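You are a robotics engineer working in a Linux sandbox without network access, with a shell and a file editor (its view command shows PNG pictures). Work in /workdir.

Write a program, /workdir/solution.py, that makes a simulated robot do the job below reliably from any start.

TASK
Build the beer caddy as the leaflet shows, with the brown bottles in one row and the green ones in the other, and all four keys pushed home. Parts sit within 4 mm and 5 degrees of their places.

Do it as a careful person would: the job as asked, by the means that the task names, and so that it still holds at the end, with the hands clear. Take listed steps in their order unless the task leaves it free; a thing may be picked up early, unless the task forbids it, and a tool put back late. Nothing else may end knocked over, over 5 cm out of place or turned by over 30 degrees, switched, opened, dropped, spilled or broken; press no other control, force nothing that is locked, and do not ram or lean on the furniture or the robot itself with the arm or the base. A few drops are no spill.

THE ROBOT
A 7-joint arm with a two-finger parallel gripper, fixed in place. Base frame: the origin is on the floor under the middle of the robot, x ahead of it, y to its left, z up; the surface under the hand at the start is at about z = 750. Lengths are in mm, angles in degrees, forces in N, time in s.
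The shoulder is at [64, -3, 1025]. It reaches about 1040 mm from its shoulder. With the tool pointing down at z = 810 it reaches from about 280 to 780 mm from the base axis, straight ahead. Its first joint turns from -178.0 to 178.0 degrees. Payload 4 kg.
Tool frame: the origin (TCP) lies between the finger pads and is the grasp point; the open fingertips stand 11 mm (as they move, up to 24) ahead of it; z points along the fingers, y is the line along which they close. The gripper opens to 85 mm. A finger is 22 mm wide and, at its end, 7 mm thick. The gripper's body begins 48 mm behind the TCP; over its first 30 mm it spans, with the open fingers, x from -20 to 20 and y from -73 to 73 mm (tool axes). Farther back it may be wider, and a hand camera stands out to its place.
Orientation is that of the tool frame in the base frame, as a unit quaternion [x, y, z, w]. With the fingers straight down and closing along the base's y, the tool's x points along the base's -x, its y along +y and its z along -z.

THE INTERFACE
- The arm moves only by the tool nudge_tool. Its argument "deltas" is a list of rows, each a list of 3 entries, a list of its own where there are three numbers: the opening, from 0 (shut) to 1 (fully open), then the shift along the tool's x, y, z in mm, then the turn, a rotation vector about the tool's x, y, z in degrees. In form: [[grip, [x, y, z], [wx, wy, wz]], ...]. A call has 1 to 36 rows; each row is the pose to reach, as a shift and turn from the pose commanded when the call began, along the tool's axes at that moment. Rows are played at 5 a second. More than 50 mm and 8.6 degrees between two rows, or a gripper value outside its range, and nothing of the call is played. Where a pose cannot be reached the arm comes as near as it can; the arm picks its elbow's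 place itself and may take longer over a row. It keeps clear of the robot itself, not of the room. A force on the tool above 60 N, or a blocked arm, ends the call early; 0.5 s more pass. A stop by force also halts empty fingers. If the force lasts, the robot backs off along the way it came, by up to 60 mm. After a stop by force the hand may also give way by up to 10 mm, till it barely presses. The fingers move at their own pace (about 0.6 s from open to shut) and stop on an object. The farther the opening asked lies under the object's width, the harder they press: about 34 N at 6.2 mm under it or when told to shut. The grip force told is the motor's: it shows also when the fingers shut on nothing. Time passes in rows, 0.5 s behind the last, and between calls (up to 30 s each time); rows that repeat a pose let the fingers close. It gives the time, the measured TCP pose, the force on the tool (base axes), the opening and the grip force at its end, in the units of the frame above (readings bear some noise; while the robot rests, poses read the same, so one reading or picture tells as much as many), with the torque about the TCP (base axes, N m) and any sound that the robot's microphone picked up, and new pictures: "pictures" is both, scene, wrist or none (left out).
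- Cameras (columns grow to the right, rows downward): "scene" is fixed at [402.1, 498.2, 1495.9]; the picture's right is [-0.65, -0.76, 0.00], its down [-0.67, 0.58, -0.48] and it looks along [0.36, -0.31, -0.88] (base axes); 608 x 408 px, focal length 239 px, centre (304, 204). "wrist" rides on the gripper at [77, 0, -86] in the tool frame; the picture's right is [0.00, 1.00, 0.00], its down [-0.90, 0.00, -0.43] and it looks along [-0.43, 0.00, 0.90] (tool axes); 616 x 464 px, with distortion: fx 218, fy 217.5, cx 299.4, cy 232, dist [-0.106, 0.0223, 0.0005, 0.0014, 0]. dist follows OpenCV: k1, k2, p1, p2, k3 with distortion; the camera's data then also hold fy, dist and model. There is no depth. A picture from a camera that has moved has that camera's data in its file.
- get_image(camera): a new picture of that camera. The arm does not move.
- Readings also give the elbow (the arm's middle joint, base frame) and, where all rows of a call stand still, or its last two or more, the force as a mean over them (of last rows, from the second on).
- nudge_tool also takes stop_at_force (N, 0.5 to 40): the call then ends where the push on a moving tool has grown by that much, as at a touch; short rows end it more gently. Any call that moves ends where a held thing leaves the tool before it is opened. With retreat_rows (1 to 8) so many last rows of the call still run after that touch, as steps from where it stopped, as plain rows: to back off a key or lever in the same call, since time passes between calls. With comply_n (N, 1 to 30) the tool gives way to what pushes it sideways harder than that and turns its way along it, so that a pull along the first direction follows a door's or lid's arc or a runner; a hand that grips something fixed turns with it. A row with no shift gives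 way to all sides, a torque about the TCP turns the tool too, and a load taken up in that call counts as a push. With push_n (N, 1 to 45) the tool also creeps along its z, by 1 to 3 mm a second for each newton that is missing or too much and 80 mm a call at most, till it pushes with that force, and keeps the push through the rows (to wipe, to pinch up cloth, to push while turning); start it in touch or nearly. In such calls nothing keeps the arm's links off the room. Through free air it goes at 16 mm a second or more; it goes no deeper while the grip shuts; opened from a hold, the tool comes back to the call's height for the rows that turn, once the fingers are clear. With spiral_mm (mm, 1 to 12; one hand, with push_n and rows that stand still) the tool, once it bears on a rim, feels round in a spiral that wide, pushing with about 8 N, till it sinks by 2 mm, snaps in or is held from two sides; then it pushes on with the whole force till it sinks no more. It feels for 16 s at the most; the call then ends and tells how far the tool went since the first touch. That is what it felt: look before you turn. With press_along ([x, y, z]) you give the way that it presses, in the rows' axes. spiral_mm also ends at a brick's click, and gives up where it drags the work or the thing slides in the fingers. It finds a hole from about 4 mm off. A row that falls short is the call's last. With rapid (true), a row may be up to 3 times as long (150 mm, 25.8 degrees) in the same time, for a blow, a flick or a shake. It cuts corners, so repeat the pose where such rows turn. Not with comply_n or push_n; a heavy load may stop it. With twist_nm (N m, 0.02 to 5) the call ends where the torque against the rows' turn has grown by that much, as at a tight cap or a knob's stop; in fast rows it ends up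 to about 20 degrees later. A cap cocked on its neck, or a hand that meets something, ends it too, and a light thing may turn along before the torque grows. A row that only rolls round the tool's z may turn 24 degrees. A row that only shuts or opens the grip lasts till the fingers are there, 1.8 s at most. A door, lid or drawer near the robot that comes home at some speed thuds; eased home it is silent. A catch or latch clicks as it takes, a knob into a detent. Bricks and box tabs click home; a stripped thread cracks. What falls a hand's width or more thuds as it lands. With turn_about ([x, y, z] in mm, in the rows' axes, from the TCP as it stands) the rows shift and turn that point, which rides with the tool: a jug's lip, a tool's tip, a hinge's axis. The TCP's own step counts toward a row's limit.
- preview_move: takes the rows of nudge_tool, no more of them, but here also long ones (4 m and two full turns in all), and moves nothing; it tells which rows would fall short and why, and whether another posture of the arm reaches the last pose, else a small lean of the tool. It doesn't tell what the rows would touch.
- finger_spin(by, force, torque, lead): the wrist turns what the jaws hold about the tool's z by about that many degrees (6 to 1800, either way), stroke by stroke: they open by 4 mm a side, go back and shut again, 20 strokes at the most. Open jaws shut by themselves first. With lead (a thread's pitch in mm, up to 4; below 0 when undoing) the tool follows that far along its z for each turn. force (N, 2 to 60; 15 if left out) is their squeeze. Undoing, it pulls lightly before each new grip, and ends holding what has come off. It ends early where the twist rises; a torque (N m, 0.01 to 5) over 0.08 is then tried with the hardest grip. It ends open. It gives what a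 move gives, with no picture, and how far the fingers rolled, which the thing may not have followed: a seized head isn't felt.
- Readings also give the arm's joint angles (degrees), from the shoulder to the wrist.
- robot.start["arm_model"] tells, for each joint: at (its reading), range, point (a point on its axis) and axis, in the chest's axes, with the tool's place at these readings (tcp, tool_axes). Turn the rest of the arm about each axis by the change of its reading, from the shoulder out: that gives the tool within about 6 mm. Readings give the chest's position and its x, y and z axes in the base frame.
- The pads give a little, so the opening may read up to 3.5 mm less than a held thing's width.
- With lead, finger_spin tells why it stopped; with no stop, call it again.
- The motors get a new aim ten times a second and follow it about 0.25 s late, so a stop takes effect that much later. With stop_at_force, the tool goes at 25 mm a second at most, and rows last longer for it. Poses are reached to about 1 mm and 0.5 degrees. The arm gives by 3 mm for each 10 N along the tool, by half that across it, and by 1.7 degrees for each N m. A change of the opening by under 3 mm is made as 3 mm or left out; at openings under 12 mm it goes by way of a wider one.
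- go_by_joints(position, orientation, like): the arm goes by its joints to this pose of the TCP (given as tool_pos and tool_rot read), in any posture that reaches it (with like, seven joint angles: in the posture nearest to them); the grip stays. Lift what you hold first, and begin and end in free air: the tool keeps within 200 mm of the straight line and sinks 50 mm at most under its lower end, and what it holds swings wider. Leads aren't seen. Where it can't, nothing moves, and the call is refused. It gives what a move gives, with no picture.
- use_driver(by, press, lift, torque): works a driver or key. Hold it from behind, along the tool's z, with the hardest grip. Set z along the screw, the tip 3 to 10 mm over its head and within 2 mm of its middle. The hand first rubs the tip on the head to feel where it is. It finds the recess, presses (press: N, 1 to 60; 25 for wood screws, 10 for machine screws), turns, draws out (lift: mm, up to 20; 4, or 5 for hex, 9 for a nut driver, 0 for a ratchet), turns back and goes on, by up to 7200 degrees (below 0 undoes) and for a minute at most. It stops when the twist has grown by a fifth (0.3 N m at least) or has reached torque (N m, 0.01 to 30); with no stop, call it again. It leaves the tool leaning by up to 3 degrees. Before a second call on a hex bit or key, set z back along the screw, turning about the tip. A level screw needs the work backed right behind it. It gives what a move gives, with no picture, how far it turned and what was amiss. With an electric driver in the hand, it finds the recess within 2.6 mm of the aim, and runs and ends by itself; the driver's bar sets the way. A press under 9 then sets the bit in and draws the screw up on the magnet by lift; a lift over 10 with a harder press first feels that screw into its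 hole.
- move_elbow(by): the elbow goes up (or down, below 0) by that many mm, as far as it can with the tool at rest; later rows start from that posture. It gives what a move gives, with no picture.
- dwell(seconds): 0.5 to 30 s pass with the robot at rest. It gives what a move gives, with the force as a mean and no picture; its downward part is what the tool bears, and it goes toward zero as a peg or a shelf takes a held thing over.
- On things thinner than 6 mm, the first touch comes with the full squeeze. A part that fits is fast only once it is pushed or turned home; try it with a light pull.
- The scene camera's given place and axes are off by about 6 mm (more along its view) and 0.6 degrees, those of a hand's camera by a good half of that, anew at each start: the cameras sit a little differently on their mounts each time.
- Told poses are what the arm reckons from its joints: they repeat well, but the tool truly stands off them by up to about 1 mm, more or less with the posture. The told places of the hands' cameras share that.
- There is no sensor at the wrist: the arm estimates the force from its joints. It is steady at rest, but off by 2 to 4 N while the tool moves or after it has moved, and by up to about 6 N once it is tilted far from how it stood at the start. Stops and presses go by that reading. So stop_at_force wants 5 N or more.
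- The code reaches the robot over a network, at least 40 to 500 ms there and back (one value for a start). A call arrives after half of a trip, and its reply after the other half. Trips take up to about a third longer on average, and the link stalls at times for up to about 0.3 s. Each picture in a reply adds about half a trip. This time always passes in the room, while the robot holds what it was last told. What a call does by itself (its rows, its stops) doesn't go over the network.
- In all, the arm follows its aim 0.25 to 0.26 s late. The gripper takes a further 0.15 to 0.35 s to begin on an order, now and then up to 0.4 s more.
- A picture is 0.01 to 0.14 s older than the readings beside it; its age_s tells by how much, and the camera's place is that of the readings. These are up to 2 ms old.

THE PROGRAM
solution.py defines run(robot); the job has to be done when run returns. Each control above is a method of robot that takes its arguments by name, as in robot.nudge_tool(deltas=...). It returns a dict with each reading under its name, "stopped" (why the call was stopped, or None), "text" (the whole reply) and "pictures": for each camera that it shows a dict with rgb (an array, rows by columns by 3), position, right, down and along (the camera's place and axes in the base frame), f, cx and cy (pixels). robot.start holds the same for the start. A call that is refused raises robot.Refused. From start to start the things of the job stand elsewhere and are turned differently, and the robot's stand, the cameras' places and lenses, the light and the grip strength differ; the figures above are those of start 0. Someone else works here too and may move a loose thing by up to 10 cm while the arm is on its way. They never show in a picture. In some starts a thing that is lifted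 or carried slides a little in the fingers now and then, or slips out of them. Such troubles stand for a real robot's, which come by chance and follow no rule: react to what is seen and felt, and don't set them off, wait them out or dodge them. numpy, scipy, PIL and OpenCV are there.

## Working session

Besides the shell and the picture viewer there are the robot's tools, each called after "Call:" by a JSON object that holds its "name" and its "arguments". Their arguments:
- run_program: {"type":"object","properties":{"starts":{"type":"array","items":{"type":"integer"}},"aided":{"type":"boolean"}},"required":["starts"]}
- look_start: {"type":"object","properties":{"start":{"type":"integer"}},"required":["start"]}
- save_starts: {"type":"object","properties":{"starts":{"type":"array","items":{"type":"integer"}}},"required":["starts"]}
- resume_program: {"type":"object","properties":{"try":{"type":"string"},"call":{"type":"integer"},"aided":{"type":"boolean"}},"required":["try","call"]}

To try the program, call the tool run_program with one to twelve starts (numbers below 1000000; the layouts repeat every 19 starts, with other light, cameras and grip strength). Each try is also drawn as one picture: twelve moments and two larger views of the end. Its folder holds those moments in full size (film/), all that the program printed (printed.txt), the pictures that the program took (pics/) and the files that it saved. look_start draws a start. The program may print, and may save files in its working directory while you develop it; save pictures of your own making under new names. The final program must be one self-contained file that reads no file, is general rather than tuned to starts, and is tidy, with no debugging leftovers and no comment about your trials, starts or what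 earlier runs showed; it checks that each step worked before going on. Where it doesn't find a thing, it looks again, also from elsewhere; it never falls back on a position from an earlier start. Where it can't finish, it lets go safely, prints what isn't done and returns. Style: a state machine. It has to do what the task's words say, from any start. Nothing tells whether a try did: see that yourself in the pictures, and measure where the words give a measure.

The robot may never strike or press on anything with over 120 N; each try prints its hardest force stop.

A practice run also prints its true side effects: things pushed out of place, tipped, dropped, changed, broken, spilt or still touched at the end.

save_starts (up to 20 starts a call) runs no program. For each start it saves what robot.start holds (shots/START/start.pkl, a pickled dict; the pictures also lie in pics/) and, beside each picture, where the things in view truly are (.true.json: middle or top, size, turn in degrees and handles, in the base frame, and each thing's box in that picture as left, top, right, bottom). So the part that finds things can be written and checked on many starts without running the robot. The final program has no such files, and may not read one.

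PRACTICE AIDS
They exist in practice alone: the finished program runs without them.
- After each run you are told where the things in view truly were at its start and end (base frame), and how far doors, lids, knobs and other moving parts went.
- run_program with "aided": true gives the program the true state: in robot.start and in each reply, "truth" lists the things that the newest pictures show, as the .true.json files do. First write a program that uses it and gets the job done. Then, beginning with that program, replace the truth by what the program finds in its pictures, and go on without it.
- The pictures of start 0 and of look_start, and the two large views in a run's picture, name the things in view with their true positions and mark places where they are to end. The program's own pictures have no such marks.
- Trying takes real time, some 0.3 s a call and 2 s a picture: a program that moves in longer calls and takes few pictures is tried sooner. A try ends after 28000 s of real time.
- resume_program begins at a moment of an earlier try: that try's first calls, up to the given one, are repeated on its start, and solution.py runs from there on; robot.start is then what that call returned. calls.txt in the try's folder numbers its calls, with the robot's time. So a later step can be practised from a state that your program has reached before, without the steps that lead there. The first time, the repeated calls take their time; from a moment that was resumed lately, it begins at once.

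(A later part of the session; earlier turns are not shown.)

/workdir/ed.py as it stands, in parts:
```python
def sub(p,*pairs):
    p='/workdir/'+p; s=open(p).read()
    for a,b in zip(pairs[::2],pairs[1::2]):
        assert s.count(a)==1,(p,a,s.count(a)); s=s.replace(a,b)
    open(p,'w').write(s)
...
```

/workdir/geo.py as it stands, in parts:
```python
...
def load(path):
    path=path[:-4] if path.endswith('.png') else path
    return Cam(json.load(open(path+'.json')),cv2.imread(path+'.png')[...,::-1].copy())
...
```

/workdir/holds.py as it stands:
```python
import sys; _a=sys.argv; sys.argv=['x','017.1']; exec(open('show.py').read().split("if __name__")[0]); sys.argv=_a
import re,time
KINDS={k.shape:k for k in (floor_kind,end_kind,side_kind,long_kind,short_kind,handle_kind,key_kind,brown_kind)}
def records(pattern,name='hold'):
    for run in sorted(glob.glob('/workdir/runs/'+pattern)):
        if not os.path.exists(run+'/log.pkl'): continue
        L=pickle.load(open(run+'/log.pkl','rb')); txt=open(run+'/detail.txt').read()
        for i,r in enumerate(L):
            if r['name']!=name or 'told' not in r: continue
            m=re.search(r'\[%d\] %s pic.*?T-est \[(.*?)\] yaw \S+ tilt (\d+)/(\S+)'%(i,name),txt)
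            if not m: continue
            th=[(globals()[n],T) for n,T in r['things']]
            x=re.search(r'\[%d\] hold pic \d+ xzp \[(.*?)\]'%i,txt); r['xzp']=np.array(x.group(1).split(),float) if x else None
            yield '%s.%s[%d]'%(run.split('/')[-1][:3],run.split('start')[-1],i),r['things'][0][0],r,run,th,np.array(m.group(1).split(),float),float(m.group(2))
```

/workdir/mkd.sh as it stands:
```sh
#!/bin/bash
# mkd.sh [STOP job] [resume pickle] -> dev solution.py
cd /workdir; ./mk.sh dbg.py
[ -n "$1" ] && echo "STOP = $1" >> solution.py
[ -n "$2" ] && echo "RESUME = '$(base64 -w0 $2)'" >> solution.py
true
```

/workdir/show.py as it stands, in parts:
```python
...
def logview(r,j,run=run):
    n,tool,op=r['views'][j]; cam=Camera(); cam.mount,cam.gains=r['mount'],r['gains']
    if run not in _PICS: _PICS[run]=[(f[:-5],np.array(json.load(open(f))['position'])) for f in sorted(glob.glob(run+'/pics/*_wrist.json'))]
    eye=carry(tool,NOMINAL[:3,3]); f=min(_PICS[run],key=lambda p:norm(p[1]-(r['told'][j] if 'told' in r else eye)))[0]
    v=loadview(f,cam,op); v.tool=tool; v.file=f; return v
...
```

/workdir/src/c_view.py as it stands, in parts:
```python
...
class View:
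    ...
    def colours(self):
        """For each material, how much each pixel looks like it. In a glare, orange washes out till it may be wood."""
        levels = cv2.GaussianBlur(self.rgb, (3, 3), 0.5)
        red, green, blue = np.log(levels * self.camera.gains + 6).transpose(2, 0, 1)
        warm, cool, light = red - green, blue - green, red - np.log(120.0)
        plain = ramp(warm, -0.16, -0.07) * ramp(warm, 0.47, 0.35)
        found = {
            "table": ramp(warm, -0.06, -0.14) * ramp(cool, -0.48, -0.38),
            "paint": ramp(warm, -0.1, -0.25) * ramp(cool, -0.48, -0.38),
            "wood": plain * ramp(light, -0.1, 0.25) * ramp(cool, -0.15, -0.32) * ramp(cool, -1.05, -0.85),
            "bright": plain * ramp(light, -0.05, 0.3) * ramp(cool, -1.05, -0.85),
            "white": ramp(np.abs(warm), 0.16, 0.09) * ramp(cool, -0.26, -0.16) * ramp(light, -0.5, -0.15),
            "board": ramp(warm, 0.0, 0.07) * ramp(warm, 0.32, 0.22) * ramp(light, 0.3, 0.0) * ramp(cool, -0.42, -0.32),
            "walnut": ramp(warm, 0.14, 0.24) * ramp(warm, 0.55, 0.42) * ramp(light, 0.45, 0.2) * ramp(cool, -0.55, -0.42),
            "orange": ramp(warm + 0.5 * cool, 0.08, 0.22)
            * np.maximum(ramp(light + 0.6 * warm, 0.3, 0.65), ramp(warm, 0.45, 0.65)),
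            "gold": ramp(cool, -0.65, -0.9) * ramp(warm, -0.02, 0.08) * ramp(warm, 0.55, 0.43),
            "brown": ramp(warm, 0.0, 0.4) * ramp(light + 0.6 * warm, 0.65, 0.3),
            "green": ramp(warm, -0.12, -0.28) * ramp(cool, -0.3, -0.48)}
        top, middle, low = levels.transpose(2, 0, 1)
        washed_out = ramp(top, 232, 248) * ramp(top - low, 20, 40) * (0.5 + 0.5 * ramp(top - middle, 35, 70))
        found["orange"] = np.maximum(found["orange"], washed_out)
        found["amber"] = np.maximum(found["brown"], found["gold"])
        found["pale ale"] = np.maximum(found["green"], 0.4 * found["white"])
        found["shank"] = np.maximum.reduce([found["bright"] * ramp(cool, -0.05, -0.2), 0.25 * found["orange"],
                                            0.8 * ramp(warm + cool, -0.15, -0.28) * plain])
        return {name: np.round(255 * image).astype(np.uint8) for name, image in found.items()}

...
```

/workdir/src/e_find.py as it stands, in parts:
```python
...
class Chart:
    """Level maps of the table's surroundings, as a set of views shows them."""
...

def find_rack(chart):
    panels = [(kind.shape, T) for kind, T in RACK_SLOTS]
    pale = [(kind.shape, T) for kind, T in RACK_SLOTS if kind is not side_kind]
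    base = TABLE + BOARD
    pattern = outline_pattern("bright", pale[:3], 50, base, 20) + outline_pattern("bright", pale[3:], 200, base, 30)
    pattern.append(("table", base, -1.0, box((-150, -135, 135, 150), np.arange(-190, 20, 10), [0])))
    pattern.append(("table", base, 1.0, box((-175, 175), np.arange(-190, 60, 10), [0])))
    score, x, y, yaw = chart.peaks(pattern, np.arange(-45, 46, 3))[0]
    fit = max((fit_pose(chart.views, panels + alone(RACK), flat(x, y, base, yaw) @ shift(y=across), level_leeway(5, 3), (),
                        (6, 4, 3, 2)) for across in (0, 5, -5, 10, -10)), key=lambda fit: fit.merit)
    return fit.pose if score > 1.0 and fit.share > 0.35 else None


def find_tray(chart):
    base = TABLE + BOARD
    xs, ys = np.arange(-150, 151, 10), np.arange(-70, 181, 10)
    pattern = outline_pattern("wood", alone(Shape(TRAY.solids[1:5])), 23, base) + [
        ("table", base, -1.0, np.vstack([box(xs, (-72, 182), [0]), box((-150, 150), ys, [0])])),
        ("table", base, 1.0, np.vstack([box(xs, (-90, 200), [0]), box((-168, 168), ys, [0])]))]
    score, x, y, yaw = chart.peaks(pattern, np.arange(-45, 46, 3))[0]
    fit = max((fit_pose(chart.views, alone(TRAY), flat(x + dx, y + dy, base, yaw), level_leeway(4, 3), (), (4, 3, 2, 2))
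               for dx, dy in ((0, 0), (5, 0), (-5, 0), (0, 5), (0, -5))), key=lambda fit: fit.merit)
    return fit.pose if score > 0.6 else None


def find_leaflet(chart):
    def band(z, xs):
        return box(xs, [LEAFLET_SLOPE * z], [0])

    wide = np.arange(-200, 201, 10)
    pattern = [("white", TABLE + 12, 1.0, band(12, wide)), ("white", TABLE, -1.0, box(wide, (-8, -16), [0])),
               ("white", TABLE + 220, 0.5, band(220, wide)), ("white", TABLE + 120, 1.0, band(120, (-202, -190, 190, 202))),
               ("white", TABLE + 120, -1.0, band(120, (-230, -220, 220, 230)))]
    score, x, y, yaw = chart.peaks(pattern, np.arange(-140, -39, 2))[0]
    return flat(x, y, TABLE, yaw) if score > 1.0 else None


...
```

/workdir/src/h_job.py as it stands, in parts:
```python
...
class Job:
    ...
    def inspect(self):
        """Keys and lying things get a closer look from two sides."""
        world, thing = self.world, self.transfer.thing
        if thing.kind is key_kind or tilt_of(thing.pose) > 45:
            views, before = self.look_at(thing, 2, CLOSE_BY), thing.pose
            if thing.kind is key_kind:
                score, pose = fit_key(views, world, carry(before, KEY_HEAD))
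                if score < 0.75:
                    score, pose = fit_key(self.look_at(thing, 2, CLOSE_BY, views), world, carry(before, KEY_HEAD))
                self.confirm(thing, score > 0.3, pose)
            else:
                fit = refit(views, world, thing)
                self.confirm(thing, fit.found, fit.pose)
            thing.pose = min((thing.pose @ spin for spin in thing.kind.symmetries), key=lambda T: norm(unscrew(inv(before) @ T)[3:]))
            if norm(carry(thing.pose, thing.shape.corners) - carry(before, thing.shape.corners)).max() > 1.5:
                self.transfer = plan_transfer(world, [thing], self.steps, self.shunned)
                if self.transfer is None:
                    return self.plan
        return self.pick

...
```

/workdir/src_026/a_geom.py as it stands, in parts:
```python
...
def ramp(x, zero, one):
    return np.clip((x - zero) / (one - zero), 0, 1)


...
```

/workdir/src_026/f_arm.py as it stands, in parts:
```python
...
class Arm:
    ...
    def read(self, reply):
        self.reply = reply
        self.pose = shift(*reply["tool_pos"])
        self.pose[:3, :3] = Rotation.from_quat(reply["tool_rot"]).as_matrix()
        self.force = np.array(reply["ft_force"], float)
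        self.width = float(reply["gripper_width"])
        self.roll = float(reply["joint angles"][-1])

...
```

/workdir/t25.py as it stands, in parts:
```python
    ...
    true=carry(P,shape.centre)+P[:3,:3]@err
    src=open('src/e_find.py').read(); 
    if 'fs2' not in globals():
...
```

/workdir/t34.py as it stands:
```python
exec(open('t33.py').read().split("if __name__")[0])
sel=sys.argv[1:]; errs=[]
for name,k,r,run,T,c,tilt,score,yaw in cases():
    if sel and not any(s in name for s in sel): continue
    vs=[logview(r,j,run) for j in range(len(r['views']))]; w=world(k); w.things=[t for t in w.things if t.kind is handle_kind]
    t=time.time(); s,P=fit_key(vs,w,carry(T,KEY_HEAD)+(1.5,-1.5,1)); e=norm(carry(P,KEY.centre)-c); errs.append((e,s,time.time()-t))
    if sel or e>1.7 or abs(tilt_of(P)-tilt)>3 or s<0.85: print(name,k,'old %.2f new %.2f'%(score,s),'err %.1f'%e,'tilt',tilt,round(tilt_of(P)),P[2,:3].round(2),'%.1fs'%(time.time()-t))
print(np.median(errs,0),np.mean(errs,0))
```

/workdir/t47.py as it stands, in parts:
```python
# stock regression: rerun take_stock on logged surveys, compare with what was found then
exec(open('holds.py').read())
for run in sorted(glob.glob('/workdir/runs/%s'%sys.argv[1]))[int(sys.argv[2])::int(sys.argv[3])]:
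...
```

```bash
cd /workdir; export OMP_NUM_THREADS=1 OPENBLAS_NUM_THREADS=1; cat > t48.py <<'E'
exec(open('holds.py').read())
src=open('src/e_find.py').read(); i=src.index('def find_rack'); j=src.index('def find_leaflet')
exec(src[i:j].replace('    return fit.pose if','    print("%.2f %.2f"%(score,fit.share),end=" | ")\n    return fit.pose if'))
for run in sorted(glob.glob('/workdir/runs/026_*')+glob.glob('/workdir/runs/025_start[23][2457]')):
    L=pickle.load(open(run+'/log.pkl','rb')); r=next(r for r in L if r['name']=='stock')
    vs=[logview(r,j,run) for j in range(len(r['views']))]
    for v in vs: v.camera=vs[0].camera
    ch=Chart(vs); print(run[-11:],end=' '); find_rack(ch); find_tray(ch); print(len(vs),r['gains'])
E
python3 t48.py; python3 show.py 026.31 4:0 4:1 4:6 4:7 raw full s=1 c=2
```

```text
025_start22 1.45 0.62 | 1.27 0.48 | 8 [1.07 1.   0.95]
025_start24 1.28 0.66 | 1.22 0.56 | 8 [1.   1.   1.03]
025_start25 1.36 0.62 | 0.92 0.48 | 8 [0.94 1.   1.03]
025_start27 1.24 0.75 | 1.30 0.57 | 8 [1.08 1.   0.94]
025_start32 1.51 0.72 | 1.19 0.62 | 8 [1.01 1.   0.98]
025_start34 1.67 0.67 | 1.20 0.57 | 8 [0.99 1.   0.99]
026_start19 1.68 0.57 | 1.30 0.46 | 8 [1.03 1.   0.97]
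026_start20 1.50 0.74 | 1.19 0.58 | 8 [1.01 1.   1.  ]
026_start21 1.33 0.68 | 1.19 0.60 | 8 [0.98 1.   1.02]
026_start22 1.44 0.63 | 1.28 0.48 | 8 [1.07 1.   0.95]
026_start23 1.24 0.72 | 0.95 0.59 | 8 [0.98 1.   1.  ]
026_start26 1.34 0.63 | 1.19 0.47 | 8 [1.03 1.   1.02]
026_start28 1.58 0.70 | 1.15 0.60 | 8 [1.04 1.   0.91]
026_start29 1.38 0.65 | 1.23 0.60 | 8 [0.97 1.   0.97]
026_start30 1.06 0.74 | 1.06 0.54 | 8 [1.01 1.   0.96]
026_start31 0.99 0.67 | 1.13 0.61 | 8 [0.87 1.   1.06]
026_start33 1.49 0.74 | 1.18 0.54 | 8 [0.99 1.   0.94]
026_start35 1.41 0.69 | 0.88 0.52 | 8 [1.04 1.   0.97]
```

View /workdir/v/a.png

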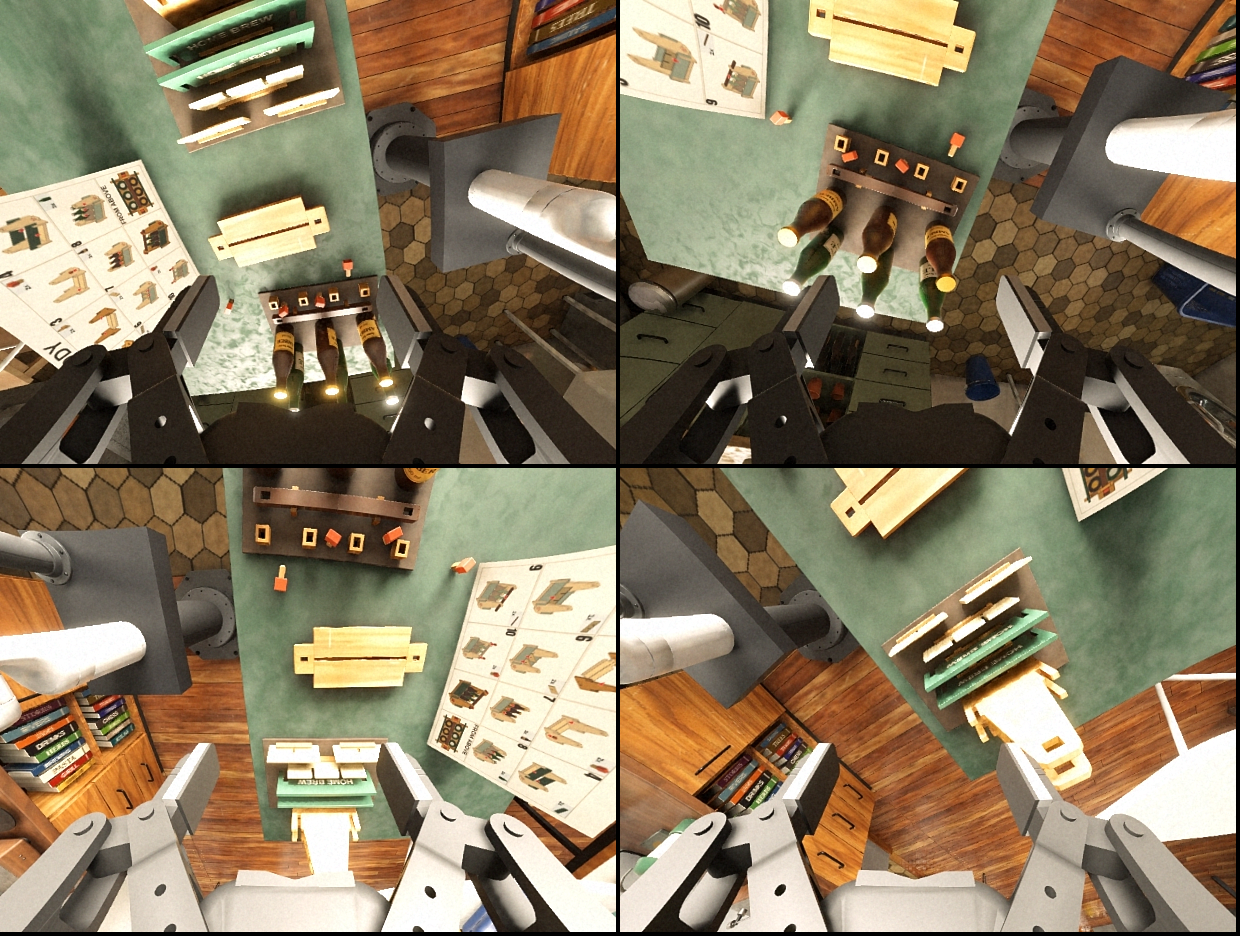

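```bash
cd /workdir; export OMP_NUM_THREADS=1 OPENBLAS_NUM_THREADS=1; python3 - <<'E'
exec(open('ed.py').read())
sub('src/c_view.py','''        red, green, blue = np.log(levels * self.camera.gains + 6).transpose(2, 0, 1)
''','''        top, middle, low = levels.transpose(2, 0, 1)
        gains = self.camera.gains ** ramp(top, 250, 220)[..., None]
        red, green, blue = np.log(levels * gains + 6).transpose(2, 0, 1)
''','''        top, middle, low = levels.transpose(2, 0, 1)
        washed_out''','''        washed_out''')
sub('src/e_find.py','score > 1.0 and fit.share > 0.35','score > 0.7 and fit.share > 0.35','return fit.pose if score > 0.6 else None','return fit.pose if score > 0.5 and fit.share > 0.3 else None')
E
python3 t48.py | tail -6 & python3 t34.py 026.31 026.22; wait
```

```text
026.22[5] 3 old 1.23 new 1.15 err 0.9 tilt 90.0 90 [-1.  0.  0.] 1.5s
026.22[42] 3 old 0.97 new 0.89 err 0.8 tilt 0.0 0 [0. 0. 1.] 1.5s
026.22[50] 3 old 0.97 new 0.91 err 0.9 tilt 0.0 0 [0. 0. 1.] 1.5s
026.22[152] 3 old 1.23 new 1.17 err 0.7 tilt 90.0 90 [-1.  0.  0.] 1.3s
026.22[172] 3 old 1.21 new 1.15 err 1.2 tilt 90.0 90 [-1.  0.  0.] 1.4s
026.22[203] 3 old 1.20 new 1.13 err 0.2 tilt 90.0 90 [-1.  0.  0.] 1.4s
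026.22[230] 3 old 1.22 new 1.17 err 0.5 tilt 90.0 90 [-1.  0.  0.] 1.4s
026.22[260] 3 old 1.22 new 1.16 err 0.8 tilt 90.0 90 [-1.  0.  0.] 1.4s
026.31[46] 12 old 0.96 new 0.89 err 1.5 tilt 0.0 1 [ 0.02 -0.01  1.  ] 1.4s
026.31[54] 12 old 0.05 new 0.59 err 0.9 tilt 0.0 0 [0. 0. 1.] 1.4s
026.31[55] 12 old 0.07 new 0.75 err 0.8 tilt 0.0 0 [0. 0. 1.] 2.5s
026.31[59] 12 old 0.81 new 0.94 err 0.7 tilt 0.0 0 [0. 0. 1.] 1.2s
026.31[78] 12 old 0.83 new 1.16 err 1.2 tilt 90.0 90 [-1.  0.  0.] 1.3s
026.31[84] 12 old -0.10 new 0.89 err 0.9 tilt 90.0 90 [-1.  0.  0.] 1.3s
026.31[85] 12 old -0.06 new 0.88 err 0.8 tilt 90.0 90 [-1.  0.  0.] 2.0s
[0.83 0.94 1.39] [0.86 0.99 1.5 ]
026_start28 1.58 0.70 | 1.15 0.60 | 8 [1.04 1.   0.91]
026_start29 1.38 0.65 | 1.23 0.60 | 8 [0.97 1.   0.97]
026_start30 1.06 0.74 | 1.06 0.54 | 8 [1.01 1.   0.96]
026_start31 1.25 0.67 | 1.15 0.61 | 8 [0.87 1.   1.06]
026_start33 1.49 0.74 | 1.18 0.54 | 8 [0.99 1.   0.94]
026_start35 1.41 0.69 | 0.88 0.52 | 8 [1.04 1.   0.97]
```

```bash
cd /workdir; sed -i 's/if score < 0.75:/if score < 0.7:/' src/h_job.py; ./mkd.sh; python3 -c "import ast;ast.parse(open('solution.py').read())"; python3 -m pyflakes solution.py 2>/dev/null | head; rm -rf src_027; cp -r src src_027
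```

```text
2527 solution.py
```

Call:
{"name": "run_program", "arguments": {"starts": [19,22,30,31,33,35,36,37,38,39,40,41], "aided": true}}

```text
start 19: the program ran to its end; ended at 1988 s after 793 calls; force stops 0; side effects: none; picture: runs/027_start19/film.png
truly, at the start (base frame, mm): caddy floor middle [512.0, 131.0, 763.0], turned 25.0 degrees; caddy end middle [528.0, -337.0, 892.0], turned -95.0 degrees; caddy side middle [536.0, -250.0, 798.0], turned -5.0 degrees; short divider middle [468.0, -111.0, 788.0], turned -95.0 degrees; caddy end middle [532.0, -294.0, 892.0], turned -95.0 degrees; caddy side middle [540.0, -206.0, 798.0], turned -5.0 degrees; short divider middle [627.0, -125.0, 788.0], turned -95.0 degrees; long divider middle [544.0, -162.0, 790.0], turned -5.0 degrees; caddy handle middle [528.0, 378.0, 778.0], turned 1.0 degrees; wedge key middle [545.0, 341.0, 780.0], turned 67.0 degrees; wedge key middle [439.0, 284.0, 772.0], turned -126.0 degrees; wedge key middle [448.0, 329.0, 780.0], turned 47.0 degrees; wedge key middle [717.0, 402.0, 772.0], turned -33.0 degrees; amber ale bottle middle [447.0, 447.0, 853.0], turned -144.0 degrees; amber ale bottle middle [527.0, 447.0, 853.0], turned -89.0 degrees; amber ale bottle middle [632.0, 448.0, 853.0], turned -89.0 degrees
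truly, at the end (base frame, mm): caddy floor middle [522.0, 107.0, 763.0], turned 80.0 degrees; caddy end middle [505.0, 6.0, 884.0], turned -100.0 degrees; caddy side middle [455.0, 118.0, 825.0], turned -100.0 degrees; short divider middle [516.0, 75.0, 806.0], turned -100.0 degrees; caddy end middle [539.0, 208.0, 884.0], turned -100.0 degrees; caddy side middle [589.0, 96.0, 825.0], turned 80.0 degrees; short divider middle [528.0, 140.0, 806.0], turned -100.0 degrees; long divider middle [522.0, 108.0, 803.0], turned 80.0 degrees; caddy handle middle [522.0, 108.0, 996.0], turned 81.0 degrees; wedge key middle [542.0, 222.0, 776.0], turned 80.0 degrees; wedge key middle [503.0, -7.0, 1004.0], turned -99.0 degrees; wedge key middle [541.0, 222.0, 1004.0], turned 81.0 degrees; amber ale bottle middle [499.0, 178.0, 871.0], turned 177.0 degrees; amber ale bottle middle [478.0, 49.0, 871.0], turned -159.0 degrees; amber ale bottle middle [490.0, 114.0, 871.0], turned -114.0 degrees; pale ale bottle middle [567.0, 166.0, 871.0], turned -151.0 degrees
Trouble: the arm was stopped on its way
Trouble: the side has slid too far in the fingers
Trouble: the hand touched something
END job 19 calls 793 t 1988 real 3593

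start 22: the program ran to its end; ended at 1995 s after 685 calls; force stops 0; side effects: none; picture: runs/027_start22/film.png
truly, at the start (base frame, mm): caddy floor middle [611.0, 6.0, 763.0], turned -172.0 degrees; caddy end middle [563.0, -405.0, 892.0], turned -96.0 degrees; caddy side middle [571.0, -317.0, 798.0], turned -6.0 degrees; short divider middle [505.0, -178.0, 788.0], turned -96.0 degrees; caddy end middle [567.0, -361.0, 892.0], turned -96.0 degrees; caddy side middle [576.0, -274.0, 798.0], turned -6.0 degrees; short divider middle [664.0, -194.0, 788.0], turned -96.0 degrees; long divider middle [580.0, -230.0, 790.0], turned -6.0 degrees; caddy handle middle [580.0, 279.0, 778.0], turned -2.0 degrees; wedge key middle [588.0, 207.0, 780.0], turned -179.0 degrees; wedge key middle [483.0, 161.0, 757.0], turned 117.0 degrees; wedge key middle [658.0, 200.0, 769.0], turned 72.0 degrees; wedge key middle [732.0, 198.0, 780.0], turned -82.0 degrees; amber ale bottle middle [478.0, 352.0, 853.0], turned -92.0 degrees; amber ale bottle middle [604.0, 338.0, 853.0], turned -96.0 degrees; amber ale bottle middle [704.0, 352.0, 853.0], turned -39.0 degrees
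truly, at the end (base frame, mm): caddy floor middle [519.0, 24.0, 763.0], turned -102.0 degrees; caddy end middle [498.0, -75.0, 884.0], turned -102.0 degrees; caddy side middle [585.0, 11.0, 825.0], turned 78.0 degrees; short divider middle [525.0, 57.0, 806.0], turned -103.0 degrees; caddy end middle [539.0, 125.0, 884.0], turned -102.0 degrees; caddy side middle [452.0, 38.0, 825.0], turned -102.0 degrees; short divider middle [512.0, -8.0, 806.0], turned -102.0 degrees; long divider middle [519.0, 25.0, 803.0], turned -102.0 degrees; caddy handle middle [518.0, 26.0, 996.0], turned 79.0 degrees; wedge key middle [495.0, -89.0, 776.0], turned -101.0 degrees; wedge key middle [495.0, -88.0, 1004.0], turned -101.0 degrees; wedge key middle [541.0, 139.0, 1004.0], turned 79.0 degrees; amber ale bottle middle [499.0, 94.0, 871.0], turned -133.0 degrees; amber ale bottle middle [473.0, -32.0, 871.0], turned -152.0 degrees; amber ale bottle middle [489.0, 32.0, 871.0], turned -51.0 degrees; pale ale bottle middle [565.0, 80.0, 871.0], turned -48.0 degrees
END job 19 calls 685 t 1994 real 3527

start 30: the program ran to its end; ended at 641 s after 287 calls; force stops 0; side effects: caddy end0 is still touched; picture: runs/027_start30/film.png
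truly, at the start (base frame, mm): caddy floor middle [490.0, -80.0, 763.0], turned 5.0 degrees; caddy end middle [502.0, -519.0, 892.0], turned -87.0 degrees; caddy side middle [497.0, -432.0, 798.0], turned 3.0 degrees; short divider middle [409.0, -304.0, 788.0], turned -87.0 degrees; caddy end middle [499.0, -475.0, 892.0], turned -87.0 degrees; caddy side middle [494.0, -388.0, 798.0], turned 3.0 degrees; short divider middle [569.0, -295.0, 788.0], turned -87.0 degrees; long divider middle [492.0, -344.0, 790.0], turned 3.0 degrees; caddy handle middle [480.0, 171.0, 778.0], turned 0.0 degrees; wedge key middle [280.0, 254.0, 757.0], turned -20.0 degrees; wedge key middle [440.0, 117.0, 782.0], turned -90.0 degrees; wedge key middle [313.0, 158.0, 772.0], turned 91.0 degrees; wedge key middle [668.0, 184.0, 772.0], turned -152.0 degrees; amber ale bottle middle [560.0, 99.0, 853.0], turned 47.0 degrees; amber ale bottle middle [464.0, 239.0, 853.0], turned 127.0 degrees; amber ale bottle middle [585.0, 240.0, 853.0], turned -90.0 degrees
truly, at the end (base frame, mm): caddy floor middle [423.0, -87.0, 763.0], turned -90.0 degrees; caddy end middle [215.0, -45.0, 753.0], turned 0.0 degrees; caddy side middle [497.0, -431.0, 798.0], turned 3.0 degrees; short divider middle [409.0, -304.0, 788.0], turned -87.0 degrees; caddy end middle [423.0, -191.0, 884.0], turned -90.0 degrees; caddy side middle [494.0, -388.0, 798.0], turned 3.0 degrees; short divider middle [569.0, -295.0, 788.0], turned -87.0 degrees; long divider middle [492.0, -344.0, 790.0], turned 3.0 degrees; caddy handle middle [480.0, 171.0, 778.0], turned 0.0 degrees; wedge key middle [280.0, 254.0, 757.0], turned -20.0 degrees; wedge key middle [440.0, 117.0, 782.0], turned -90.0 degrees; wedge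 key middle [313.0, 158.0, 772.0], turned 91.0 degrees; wedge key middle [668.0, 184.0, 772.0], turned -152.0 degrees; amber ale bottle middle [560.0, 99.0, 853.0], turned 47.0 degrees; amber ale bottle middle [464.0, 239.0, 853.0], turned 127.0 degrees; amber ale bottle middle [585.0, 240.0, 853.0], turned -90.0 degrees
Trouble: the arm was stopped on its way
Trouble: the end is not to be seen
Trouble: the end is not to be seen
Trouble: the end is not to be seen
Trouble: the end is not to be seen
Trouble: the end is not to be seen
Trouble: the end is not to be seen
Trouble: the end is not to be seen
Trouble: the end is not to be seen
Trouble: the end is not to be seen
Trouble: the end is not to be seen
Trouble: the end is not to be seen
Not done: end, floor key, floor key, side, side, long divider, short divider, short divider, brown bottle, brown bottle, brown bottle, green bottle, green bottle, green bottle, handle into one end, handle into the other end, handle key, handle key
END job 1 calls 287 t 641 real 1528

start 31: the program ran to its end; ended at 2013 s after 732 calls; force stops 0; side effects: none; picture: runs/027_start31/film.png
truly, at the start (base frame, mm): caddy floor middle [575.0, -36.0, 763.0], turned 1.0 degrees; caddy end middle [515.0, -487.0, 892.0], turned -90.0 degrees; caddy side middle [515.0, -399.0, 798.0], turned 0.0 degrees; short divider middle [435.0, -267.0, 788.0], turned -90.0 degrees; caddy end middle [515.0, -443.0, 892.0], turned -90.0 degrees; caddy side middle [515.0, -355.0, 798.0], turned 0.0 degrees; short divider middle [595.0, -267.0, 788.0], turned -90.0 degrees; long divider middle [515.0, -311.0, 790.0], turned 0.0 degrees; caddy handle middle [512.0, 226.0, 778.0], turned -5.0 degrees; wedge key middle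 [505.0, 173.0, 780.0], turned -122.0 degrees; wedge key middle [417.0, 114.0, 757.0], turned 44.0 degrees; wedge key middle [604.0, 179.0, 780.0], turned -62.0 degrees; wedge key middle [747.0, 141.0, 772.0], turned 140.0 degrees; amber ale bottle middle [397.0, 299.0, 853.0], turned 28.0 degrees; amber ale bottle middle [517.0, 295.0, 853.0], turned -95.0 degrees; amber ale bottle middle [634.0, 281.0, 853.0], turned -35.0 degrees
truly, at the end (base frame, mm): caddy floor middle [522.0, -49.0, 763.0], turned -90.0 degrees; caddy end middle [521.0, 52.0, 884.0], turned -90.0 degrees; caddy side middle [454.0, -49.0, 825.0], turned 90.0 degrees; short divider middle [522.0, -16.0, 806.0], turned -90.0 degrees; caddy end middle [522.0, -151.0, 884.0], turned -90.0 degrees; caddy side middle [590.0, -49.0, 825.0], turned 90.0 degrees; short divider middle [522.0, -82.0, 806.0], turned -90.0 degrees; long divider middle [522.0, -49.0, 803.0], turned 90.0 degrees; caddy handle middle [522.0, -49.0, 996.0], turned 90.0 degrees; wedge key middle [521.0, 67.0, 1004.0], turned -90.0 degrees; wedge key middle [522.0, -165.0, 1004.0], turned 90.0 degrees; wedge key middle [521.0, 67.0, 776.0], turned 90.0 degrees; amber ale bottle middle [555.0, -49.0, 871.0], turned -32.0 degrees; amber ale bottle middle [555.0, -113.0, 871.0], turned -144.0 degrees; amber ale bottle middle [554.0, 17.0, 871.0], turned -34.0 degrees; pale ale bottle middle [488.0, 17.0, 871.0], turned -41.0 degrees
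Trouble: the key is not where it was
Trouble: no way to take a key
Trouble: no way to take a key
Trouble: the key is not where it was
END job 19 calls 732 t 2013 real 3664

start 33: the program ran to its end; ended at 1043 s after 439 calls; force stops 0; side effects: none; picture: runs/027_start33/film.png
truly, at the start (base frame, mm): caddy floor middle [548.0, 17.0, 763.0], turned 92.0 degrees; caddy end middle [566.0, -422.0, 892.0], turned -85.0 degrees; caddy side middle [559.0, -334.0, 798.0], turned 5.0 degrees; short divider middle [469.0, -209.0, 788.0], turned -85.0 degrees; caddy end middle [562.0, -378.0, 892.0], turned -85.0 degrees; caddy side middle [555.0, -290.0, 798.0], turned 5.0 degrees; short divider middle [628.0, -196.0, 788.0], turned -85.0 degrees; long divider middle [552.0, -247.0, 790.0], turned 5.0 degrees; caddy handle middle [530.0, 271.0, 778.0], turned 0.0 degrees; wedge key middle [400.0, 175.0, 762.0], turned 6.0 degrees; wedge key middle [451.0, 200.0, 780.0], turned -137.0 degrees; wedge key middle [532.0, 208.0, 780.0], turned -170.0 degrees; wedge key middle [717.0, 221.0, 757.0], turned -22.0 degrees; amber ale bottle middle [385.0, 355.0, 853.0], turned 81.0 degrees; amber ale bottle middle [530.0, 340.0, 853.0], turned -90.0 degrees; amber ale bottle middle [635.0, 340.0, 853.0], turned -90.0 degrees
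truly, at the end (base frame, mm): caddy floor middle [521.0, 3.0, 763.0], turned 90.0 degrees; caddy end middle [521.0, -99.0, 884.0], turned -90.0 degrees; caddy side middle [557.0, -298.0, 778.0], turned 5.0 degrees; short divider middle [469.0, -209.0, 788.0], turned -85.0 degrees; caddy end middle [521.0, 106.0, 884.0], turned -90.0 degrees; caddy side middle [453.0, 3.0, 825.0], turned 90.0 degrees; short divider middle [628.0, -196.0, 788.0], turned -85.0 degrees; long divider middle [552.0, -247.0, 790.0], turned 5.0 degrees; caddy handle middle [530.0, 271.0, 778.0], turned 0.0 degrees; wedge key middle [400.0, 175.0, 762.0], turned 6.0 degrees; wedge key middle [522.0, -113.0, 776.0], turned -90.0 degrees; wedge key middle [717.0, 221.0, 757.0], turned -22.0 degrees; amber ale bottle middle [385.0, 355.0, 853.0], turned 81.0 degrees; amber ale bottle middle [530.0, 340.0, 853.0], turned -90.0 degrees; amber ale bottle middle [635.0, 340.0, 853.0], turned -90.0 degrees; pale ale bottle middle [425.0, 427.0, 853.0], turned -90.0 degrees
Trouble: the arm was stopped on its way
Trouble: the arm was stopped on its way
Trouble: the side is not to be seen
Trouble: the side is not to be seen
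Trouble: the side is not to be seen
Trouble: the side is not to be seen
Trouble: the side is not to be seen
Trouble: the side is not to be seen
Trouble: the side is not to be seen
Trouble: the side is not where it was
Trouble: the side is not to be seen
Trouble: the side is not to be seen
Trouble: the side is not to be seen
Not done: side, long divider, short divider, short divider, brown bottle, brown bottle, brown bottle, green bottle, green bottle, green bottle, handle into one end, handle into the other end, handle key, handle key
END job 5 calls 439 t 1042 real 2070

start 35: the program ran to its end; ended at 1755 s after 681 calls; force stops 0; side effects: none; picture: runs/027_start35/film.png
truly, at the start (base frame, mm): caddy floor middle [606.0, -30.0, 763.0], turned 24.0 degrees; caddy end middle [611.0, -452.0, 892.0], turned -85.0 degrees; caddy side middle [604.0, -365.0, 798.0], turned 5.0 degrees; short divider middle [513.0, -240.0, 788.0], turned -85.0 degrees; caddy end middle [607.0, -409.0, 892.0], turned -85.0 degrees; caddy side middle [600.0, -321.0, 798.0], turned 5.0 degrees; short divider middle [672.0, -226.0, 788.0], turned -85.0 degrees; long divider middle [596.0, -277.0, 790.0], turned 5.0 degrees; caddy handle middle [580.0, 230.0, 778.0], turned -3.0 degrees; wedge key middle [392.0, 172.0, 757.0], turned 17.0 degrees; wedge key middle [535.0, 156.0, 782.0], turned 117.0 degrees; wedge key middle [584.0, 192.0, 780.0], turned 172.0 degrees; wedge key middle [722.0, 126.0, 772.0], turned 90.0 degrees; amber ale bottle middle [478.0, 304.0, 853.0], turned -93.0 degrees; amber ale bottle middle [618.0, 285.0, 853.0], turned -1.0 degrees; amber ale bottle middle [688.0, 293.0, 853.0], turned -93.0 degrees
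truly, at the end (base frame, mm): caddy floor middle [497.0, -29.0, 763.0], turned -90.0 degrees; caddy end middle [497.0, 74.0, 884.0], turned -90.0 degrees; caddy side middle [429.0, -29.0, 825.0], turned 90.0 degrees; short divider middle [497.0, -62.0, 806.0], turned -90.0 degrees; caddy end middle [496.0, -131.0, 884.0], turned -90.0 degrees; caddy side middle [565.0, -29.0, 825.0], turned 90.0 degrees; short divider middle [497.0, 4.0, 806.0], turned -90.0 degrees; long divider middle [497.0, -29.0, 803.0], turned 90.0 degrees; caddy handle middle [497.0, -28.0, 996.0], turned -90.0 degrees; wedge key middle [496.0, -144.0, 1004.0], turned 90.0 degrees; wedge key middle [498.0, 87.0, 776.0], turned -90.0 degrees; wedge key middle [497.0, 88.0, 1004.0], turned -90.0 degrees; wedge key middle [496.0, -145.0, 776.0], turned 90.0 degrees; amber ale bottle middle [530.0, -93.0, 871.0], turned -139.0 degrees; amber ale bottle middle [530.0, 36.0, 871.0], turned -16.0 degrees; amber ale bottle middle [530.0, -31.0, 871.0], turned -123.0 degrees
Trouble: the key is not where it was
END job 19 calls 681 t 1754 real 3298

start 36: the program ran to its end; ended at 1805 s after 762 calls; force stops 0; side effects: none; picture: runs/027_start36/film.png
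truly, at the start (base frame, mm): caddy floor middle [465.0, -90.0, 763.0], turned -1.0 degrees; caddy end middle [561.0, -534.0, 892.0], turned -85.0 degrees; caddy side middle [553.0, -447.0, 798.0], turned 5.0 degrees; short divider middle [461.0, -323.0, 788.0], turned -85.0 degrees; caddy end middle [557.0, -491.0, 892.0], turned -85.0 degrees; caddy side middle [549.0, -403.0, 798.0], turned 5.0 degrees; short divider middle [620.0, -308.0, 788.0], turned -85.0 degrees; long divider middle [545.0, -359.0, 790.0], turned 5.0 degrees; caddy handle middle [535.0, 181.0, 778.0], turned 1.0 degrees; wedge key middle [417.0, 124.0, 782.0], turned -89.0 degrees; wedge key middle [376.0, 252.0, 780.0], turned 26.0 degrees; wedge key middle [514.0, 102.0, 780.0], turned -35.0 degrees; wedge key middle [660.0, 71.0, 772.0], turned -169.0 degrees; amber ale bottle middle [429.0, 247.0, 853.0], turned -89.0 degrees; amber ale bottle middle [534.0, 250.0, 853.0], turned -89.0 degrees; amber ale bottle middle [639.0, 252.0, 853.0], turned -89.0 degrees
truly, at the end (base frame, mm): caddy floor middle [445.0, -96.0, 763.0], turned -90.0 degrees; caddy end middle [445.0, 6.0, 884.0], turned -90.0 degrees; caddy side middle [377.0, -96.0, 825.0], turned 90.0 degrees; caddy end middle [446.0, -197.0, 884.0], turned -90.0 degrees; caddy side middle [513.0, -95.0, 825.0], turned -90.0 degrees; caddy handle middle [445.0, -94.0, 996.0], turned 90.0 degrees; wedge key middle [445.0, -210.0, 1004.0], turned 90.0 degrees; wedge key middle [444.0, 21.0, 1004.0], turned 90.0 degrees; wedge key middle [445.0, -212.0, 776.0], turned -90.0 degrees; wedge key middle [445.0, 20.0, 776.0], turned -90.0 degrees; amber ale bottle middle [479.0, -160.0, 871.0], turned -147.0 degrees; amber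 ale bottle middle [478.0, -30.0, 871.0], turned -119.0 degrees; amber ale bottle middle [478.0, -94.0, 871.0], turned -117.0 degrees; pale ale bottle middle [412.0, -31.0, 871.0], turned -130.0 degrees; pale ale bottle middle [411.0, -161.0, 871.0], turned 47.0 degrees; pale ale bottle middle [412.0, -95.0, 871.0], turned -87.0 degrees
Trouble: the hand touched something
Trouble: the key has moved in the fingers
Trouble: the key has moved in the fingers
Trouble: the key has moved in the fingers
Trouble: the key has moved in the fingers
END job 19 calls 762 t 1805 real 3380

start 37: the program ran to its end; ended at 1734 s after 723 calls; force stops 0; side effects: none; picture: runs/027_start37/film.png
truly, at the start (base frame, mm): caddy floor middle [635.0, 54.0, 763.0], turned 81.0 degrees; caddy end middle [561.0, -381.0, 892.0], turned -92.0 degrees; caddy side middle [564.0, -293.0, 798.0], turned -2.0 degrees; short divider middle [488.0, -159.0, 788.0], turned -92.0 degrees; caddy end middle [562.0, -337.0, 892.0], turned -92.0 degrees; caddy side middle [565.0, -249.0, 798.0], turned -2.0 degrees; short divider middle [648.0, -164.0, 788.0], turned -92.0 degrees; long divider middle [567.0, -205.0, 790.0], turned -2.0 degrees; caddy handle middle [589.0, 316.0, 778.0], turned -4.0 degrees; wedge key middle [592.0, 198.0, 757.0], turned -91.0 degrees; wedge key middle [516.0, 195.0, 761.0], turned -7.0 degrees; wedge key middle [407.0, 308.0, 772.0], turned -171.0 degrees; wedge key middle [791.0, 362.0, 772.0], turned 24.0 degrees; amber ale bottle middle [508.0, 377.0, 853.0], turned 171.0 degrees; amber ale bottle middle [624.0, 381.0, 853.0], turned -94.0 degrees; amber ale bottle middle [698.0, 378.0, 853.0], turned -94.0 degrees
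truly, at the end (base frame, mm): caddy floor middle [497.0, 47.0, 763.0], turned 89.0 degrees; caddy end middle [495.0, -55.0, 884.0], turned -91.0 degrees; caddy side middle [565.0, 46.0, 825.0], turned 89.0 degrees; short divider middle [497.0, 14.0, 806.0], turned -91.0 degrees; caddy end middle [499.0, 150.0, 884.0], turned -91.0 degrees; caddy side middle [429.0, 48.0, 825.0], turned -91.0 degrees; short divider middle [498.0, 80.0, 806.0], turned -92.0 degrees; long divider middle [497.0, 47.0, 803.0], turned -91.0 degrees; caddy handle middle [497.0, 46.0, 996.0], turned 89.0 degrees; wedge key middle [500.0, 163.0, 1004.0], turned -91.0 degrees; wedge key middle [495.0, -69.0, 776.0], turned -91.0 degrees; wedge key middle [495.0, -70.0, 1004.0], turned -91.0 degrees; amber ale bottle middle [466.0, 114.0, 871.0], turned 139.0 degrees; amber ale bottle middle [463.0, -16.0, 871.0], turned -155.0 degrees; amber ale bottle middle [464.0, 48.0, 871.0], turned -95.0 degrees; pale ale bottle middle [531.0, 110.0, 871.0], turned 34.0 degrees
END job 19 calls 723 t 1734 real 3183

start 38: the program ran to its end; ended at 1726 s after 670 calls; force stops 0; side effects: none; picture: runs/027_start38/film.png
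truly, at the start (base frame, mm): caddy floor middle [512.0, 131.0, 763.0], turned 25.0 degrees; caddy end middle [528.0, -337.0, 892.0], turned -95.0 degrees; caddy side middle [536.0, -250.0, 798.0], turned -5.0 degrees; short divider middle [468.0, -111.0, 788.0], turned -95.0 degrees; caddy end middle [532.0, -294.0, 892.0], turned -95.0 degrees; caddy side middle [540.0, -206.0, 798.0], turned -5.0 degrees; short divider middle [627.0, -125.0, 788.0], turned -95.0 degrees; long divider middle [544.0, -162.0, 790.0], turned -5.0 degrees; caddy handle middle [528.0, 378.0, 778.0], turned 1.0 degrees; wedge key middle [545.0, 341.0, 780.0], turned 67.0 degrees; wedge key middle [439.0, 284.0, 772.0], turned -126.0 degrees; wedge key middle [448.0, 329.0, 780.0], turned 47.0 degrees; wedge key middle [717.0, 402.0, 772.0], turned -33.0 degrees; amber ale bottle middle [447.0, 447.0, 853.0], turned -144.0 degrees; amber ale bottle middle [527.0, 447.0, 853.0], turned -89.0 degrees; amber ale bottle middle [632.0, 448.0, 853.0], turned -89.0 degrees
truly, at the end (base frame, mm): caddy floor middle [525.0, 111.0, 763.0], turned 79.0 degrees; caddy end middle [505.0, 10.0, 884.0], turned -101.0 degrees; caddy side middle [458.0, 123.0, 825.0], turned -101.0 degrees; short divider middle [519.0, 79.0, 806.0], turned -101.0 degrees; caddy end middle [544.0, 211.0, 884.0], turned -101.0 degrees; caddy side middle [591.0, 98.0, 825.0], turned -101.0 degrees; short divider middle [531.0, 143.0, 806.0], turned -101.0 degrees; long divider middle [525.0, 111.0, 803.0], turned 79.0 degrees; caddy handle middle [525.0, 112.0, 996.0], turned 79.0 degrees; wedge key middle [503.0, -2.0, 1004.0], turned -101.0 degrees; wedge key middle [546.0, 225.0, 776.0], turned 79.0 degrees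; wedge key middle [547.0, 226.0, 1004.0], turned 79.0 degrees; amber ale bottle middle [505.0, 181.0, 871.0], turned -169.0 degrees; amber ale bottle middle [480.0, 54.0, 871.0], turned -160.0 degrees; amber ale bottle middle [491.0, 118.0, 871.0], turned -115.0 degrees; pale ale bottle middle [570.0, 169.0, 871.0], turned -157.0 degrees
END job 19 calls 670 t 1726 real 3158

start 39: the program ran to its end; ended at 1830 s after 629 calls; force stops 0; side effects: none; picture: runs/027_start39/film.png
truly, at the start (base frame, mm): caddy floor middle [518.0, -25.0, 763.0], turned -30.0 degrees; caddy end middle [488.0, -414.0, 892.0], turned -85.0 degrees; caddy side middle [480.0, -327.0, 798.0], turned 5.0 degrees; short divider middle [390.0, -201.0, 788.0], turned -85.0 degrees; caddy end middle [484.0, -370.0, 892.0], turned -85.0 degrees; caddy side middle [477.0, -283.0, 798.0], turned 5.0 degrees; short divider middle [549.0, -188.0, 788.0], turned -85.0 degrees; long divider middle [473.0, -239.0, 790.0], turned 5.0 degrees; caddy handle middle [502.0, 276.0, 778.0], turned -1.0 degrees; wedge key middle [573.0, 316.0, 780.0], turned 153.0 degrees; wedge key middle [335.0, 255.0, 772.0], turned 88.0 degrees; wedge key middle [572.0, 163.0, 757.0], turned -53.0 degrees; wedge key middle [621.0, 170.0, 772.0], turned -37.0 degrees; amber ale bottle middle [407.0, 338.0, 853.0], turned -73.0 degrees; amber ale bottle middle [503.0, 345.0, 853.0], turned -91.0 degrees; amber ale bottle middle [639.0, 344.0, 853.0], turned 72.0 degrees
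truly, at the end (base frame, mm): caddy floor middle [421.0, 6.0, 763.0], turned -89.0 degrees; caddy end middle [423.0, -95.0, 884.0], turned -89.0 degrees; caddy side middle [354.0, 6.0, 825.0], turned 91.0 degrees; short divider middle [422.0, -26.0, 806.0], turned -89.0 degrees; caddy end middle [420.0, 109.0, 884.0], turned -89.0 degrees; caddy side middle [489.0, 7.0, 825.0], turned 91.0 degrees; short divider middle [421.0, 39.0, 806.0], turned -89.0 degrees; long divider middle [421.0, 7.0, 803.0], turned 91.0 degrees; caddy handle middle [422.0, 6.0, 996.0], turned -89.0 degrees; wedge key middle [420.0, 122.0, 1004.0], turned 91.0 degrees; wedge key middle [423.0, -110.0, 776.0], turned 91.0 degrees; wedge key middle [424.0, -110.0, 1004.0], turned -89.0 degrees; amber ale bottle middle [388.0, 73.0, 871.0], turned -103.0 degrees; amber ale bottle middle [387.0, -58.0, 871.0], turned -135.0 degrees; amber ale bottle middle [388.0, 6.0, 871.0], turned 43.0 degrees; pale ale bottle middle [454.0, 73.0, 871.0], turned -136.0 degrees
END job 19 calls 629 t 1830 real 3223

start 40: the program ran to its end; ended at 2065 s after 831 calls; force stops 0; side effects: none; picture: runs/027_start40/film.png
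truly, at the start (base frame, mm): caddy floor middle [513.0, -92.0, 763.0], turned 36.0 degrees; caddy end middle [506.0, -487.0, 892.0], turned -88.0 degrees; caddy side middle [502.0, -399.0, 798.0], turned 2.0 degrees; short divider middle [418.0, -270.0, 788.0], turned -88.0 degrees; caddy end middle [504.0, -443.0, 892.0], turned -88.0 degrees; caddy side middle [501.0, -355.0, 798.0], turned 2.0 degrees; short divider middle [578.0, -265.0, 788.0], turned -88.0 degrees; long divider middle [499.0, -311.0, 790.0], turned 2.0 degrees; caddy handle middle [480.0, 221.0, 778.0], turned 0.0 degrees; wedge key middle [564.0, 116.0, 761.0], turned 20.0 degrees; wedge key middle [398.0, 186.0, 780.0], turned 94.0 degrees; wedge key middle [520.0, 167.0, 782.0], turned -90.0 degrees; wedge key middle [637.0, 116.0, 772.0], turned 5.0 degrees; amber ale bottle middle [375.0, 290.0, 853.0], turned -90.0 degrees; amber ale bottle middle [480.0, 290.0, 853.0], turned -90.0 degrees; amber ale bottle middle [762.0, 296.0, 777.0], turned 84.0 degrees
truly, at the end (base frame, mm): caddy floor middle [450.0, -44.0, 763.0], turned 90.0 degrees; caddy end middle [449.0, -146.0, 884.0], turned -90.0 degrees; caddy side middle [518.0, -44.0, 825.0], turned 90.0 degrees; caddy end middle [451.0, 59.0, 884.0], turned -90.0 degrees; caddy side middle [382.0, -43.0, 825.0], turned 90.0 degrees; caddy handle middle [450.0, -44.0, 996.0], turned 90.0 degrees; wedge key middle [451.0, 72.0, 1004.0], turned 89.0 degrees; wedge key middle [450.0, -160.0, 1004.0], turned -90.0 degrees; wedge key middle [449.0, -160.0, 776.0], turned -90.0 degrees; amber ale bottle middle [417.0, 23.0, 871.0], turned -135.0 degrees; amber ale bottle middle [415.0, -108.0, 871.0], turned -135.0 degrees; amber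 ale bottle middle [418.0, -42.0, 871.0], turned -12.0 degrees; pale ale bottle middle [485.0, -107.0, 871.0], turned 45.0 degrees; pale ale bottle middle [486.0, 22.0, 871.0], turned -135.0 degrees; pale ale bottle middle [483.0, -43.0, 871.0], turned -38.0 degrees
Trouble: no way to take a brown bottle
Trouble: no way to take a brown bottle
Trouble: no way to take a brown bottle
Trouble: no way to take a brown bottle
Trouble: the brown bottle is not where it was
END job 19 calls 831 t 2065 real 3668

start 41: the program ran to its end; ended at 1830 s after 730 calls; force stops 0; side effects: none; picture: runs/027_start41/film.png
truly, at the start (base frame, mm): caddy floor middle [611.0, 6.0, 763.0], turned -172.0 degrees; caddy end middle [563.0, -405.0, 892.0], turned -96.0 degrees; caddy side middle [571.0, -318.0, 798.0], turned -6.0 degrees; short divider middle [505.0, -178.0, 788.0], turned -96.0 degrees; caddy end middle [567.0, -361.0, 892.0], turned -96.0 degrees; caddy side middle [576.0, -274.0, 798.0], turned -6.0 degrees; short divider middle [664.0, -194.0, 788.0], turned -96.0 degrees; long divider middle [580.0, -230.0, 790.0], turned -6.0 degrees; caddy handle middle [580.0, 279.0, 778.0], turned -2.0 degrees; wedge key middle [588.0, 206.0, 780.0], turned -179.0 degrees; wedge key middle [483.0, 160.0, 757.0], turned 117.0 degrees; wedge key middle [659.0, 200.0, 769.0], turned 72.0 degrees; wedge key middle [732.0, 197.0, 780.0], turned -82.0 degrees; amber ale bottle middle [478.0, 352.0, 853.0], turned -92.0 degrees; amber ale bottle middle [604.0, 338.0, 853.0], turned -96.0 degrees; amber ale bottle middle [704.0, 352.0, 853.0], turned -39.0 degrees
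truly, at the end (base frame, mm): caddy floor middle [521.0, 21.0, 763.0], turned -99.0 degrees; caddy end middle [504.0, -80.0, 884.0], turned -99.0 degrees; caddy side middle [588.0, 9.0, 825.0], turned 80.0 degrees; short divider middle [527.0, 53.0, 806.0], turned -99.0 degrees; caddy end middle [538.0, 121.0, 884.0], turned -99.0 degrees; caddy side middle [454.0, 31.0, 825.0], turned -100.0 degrees; short divider middle [517.0, -12.0, 806.0], turned -99.0 degrees; long divider middle [522.0, 21.0, 803.0], turned -99.0 degrees; caddy handle middle [521.0, 21.0, 996.0], turned 80.0 degrees; wedge key middle [540.0, 135.0, 1004.0], turned 81.0 degrees; wedge key middle [502.0, -94.0, 1004.0], turned 79.0 degrees; wedge key middle [540.0, 135.0, 776.0], turned 81.0 degrees; amber ale bottle middle [477.0, -37.0, 871.0], turned -132.0 degrees; amber ale bottle middle [500.0, 91.0, 871.0], turned -121.0 degrees; amber ale bottle middle [489.0, 25.0, 871.0], turned -49.0 degrees; pale ale bottle middle [566.0, 79.0, 871.0], turned -51.0 degrees
END job 19 calls 730 t 1830 real 3392
```

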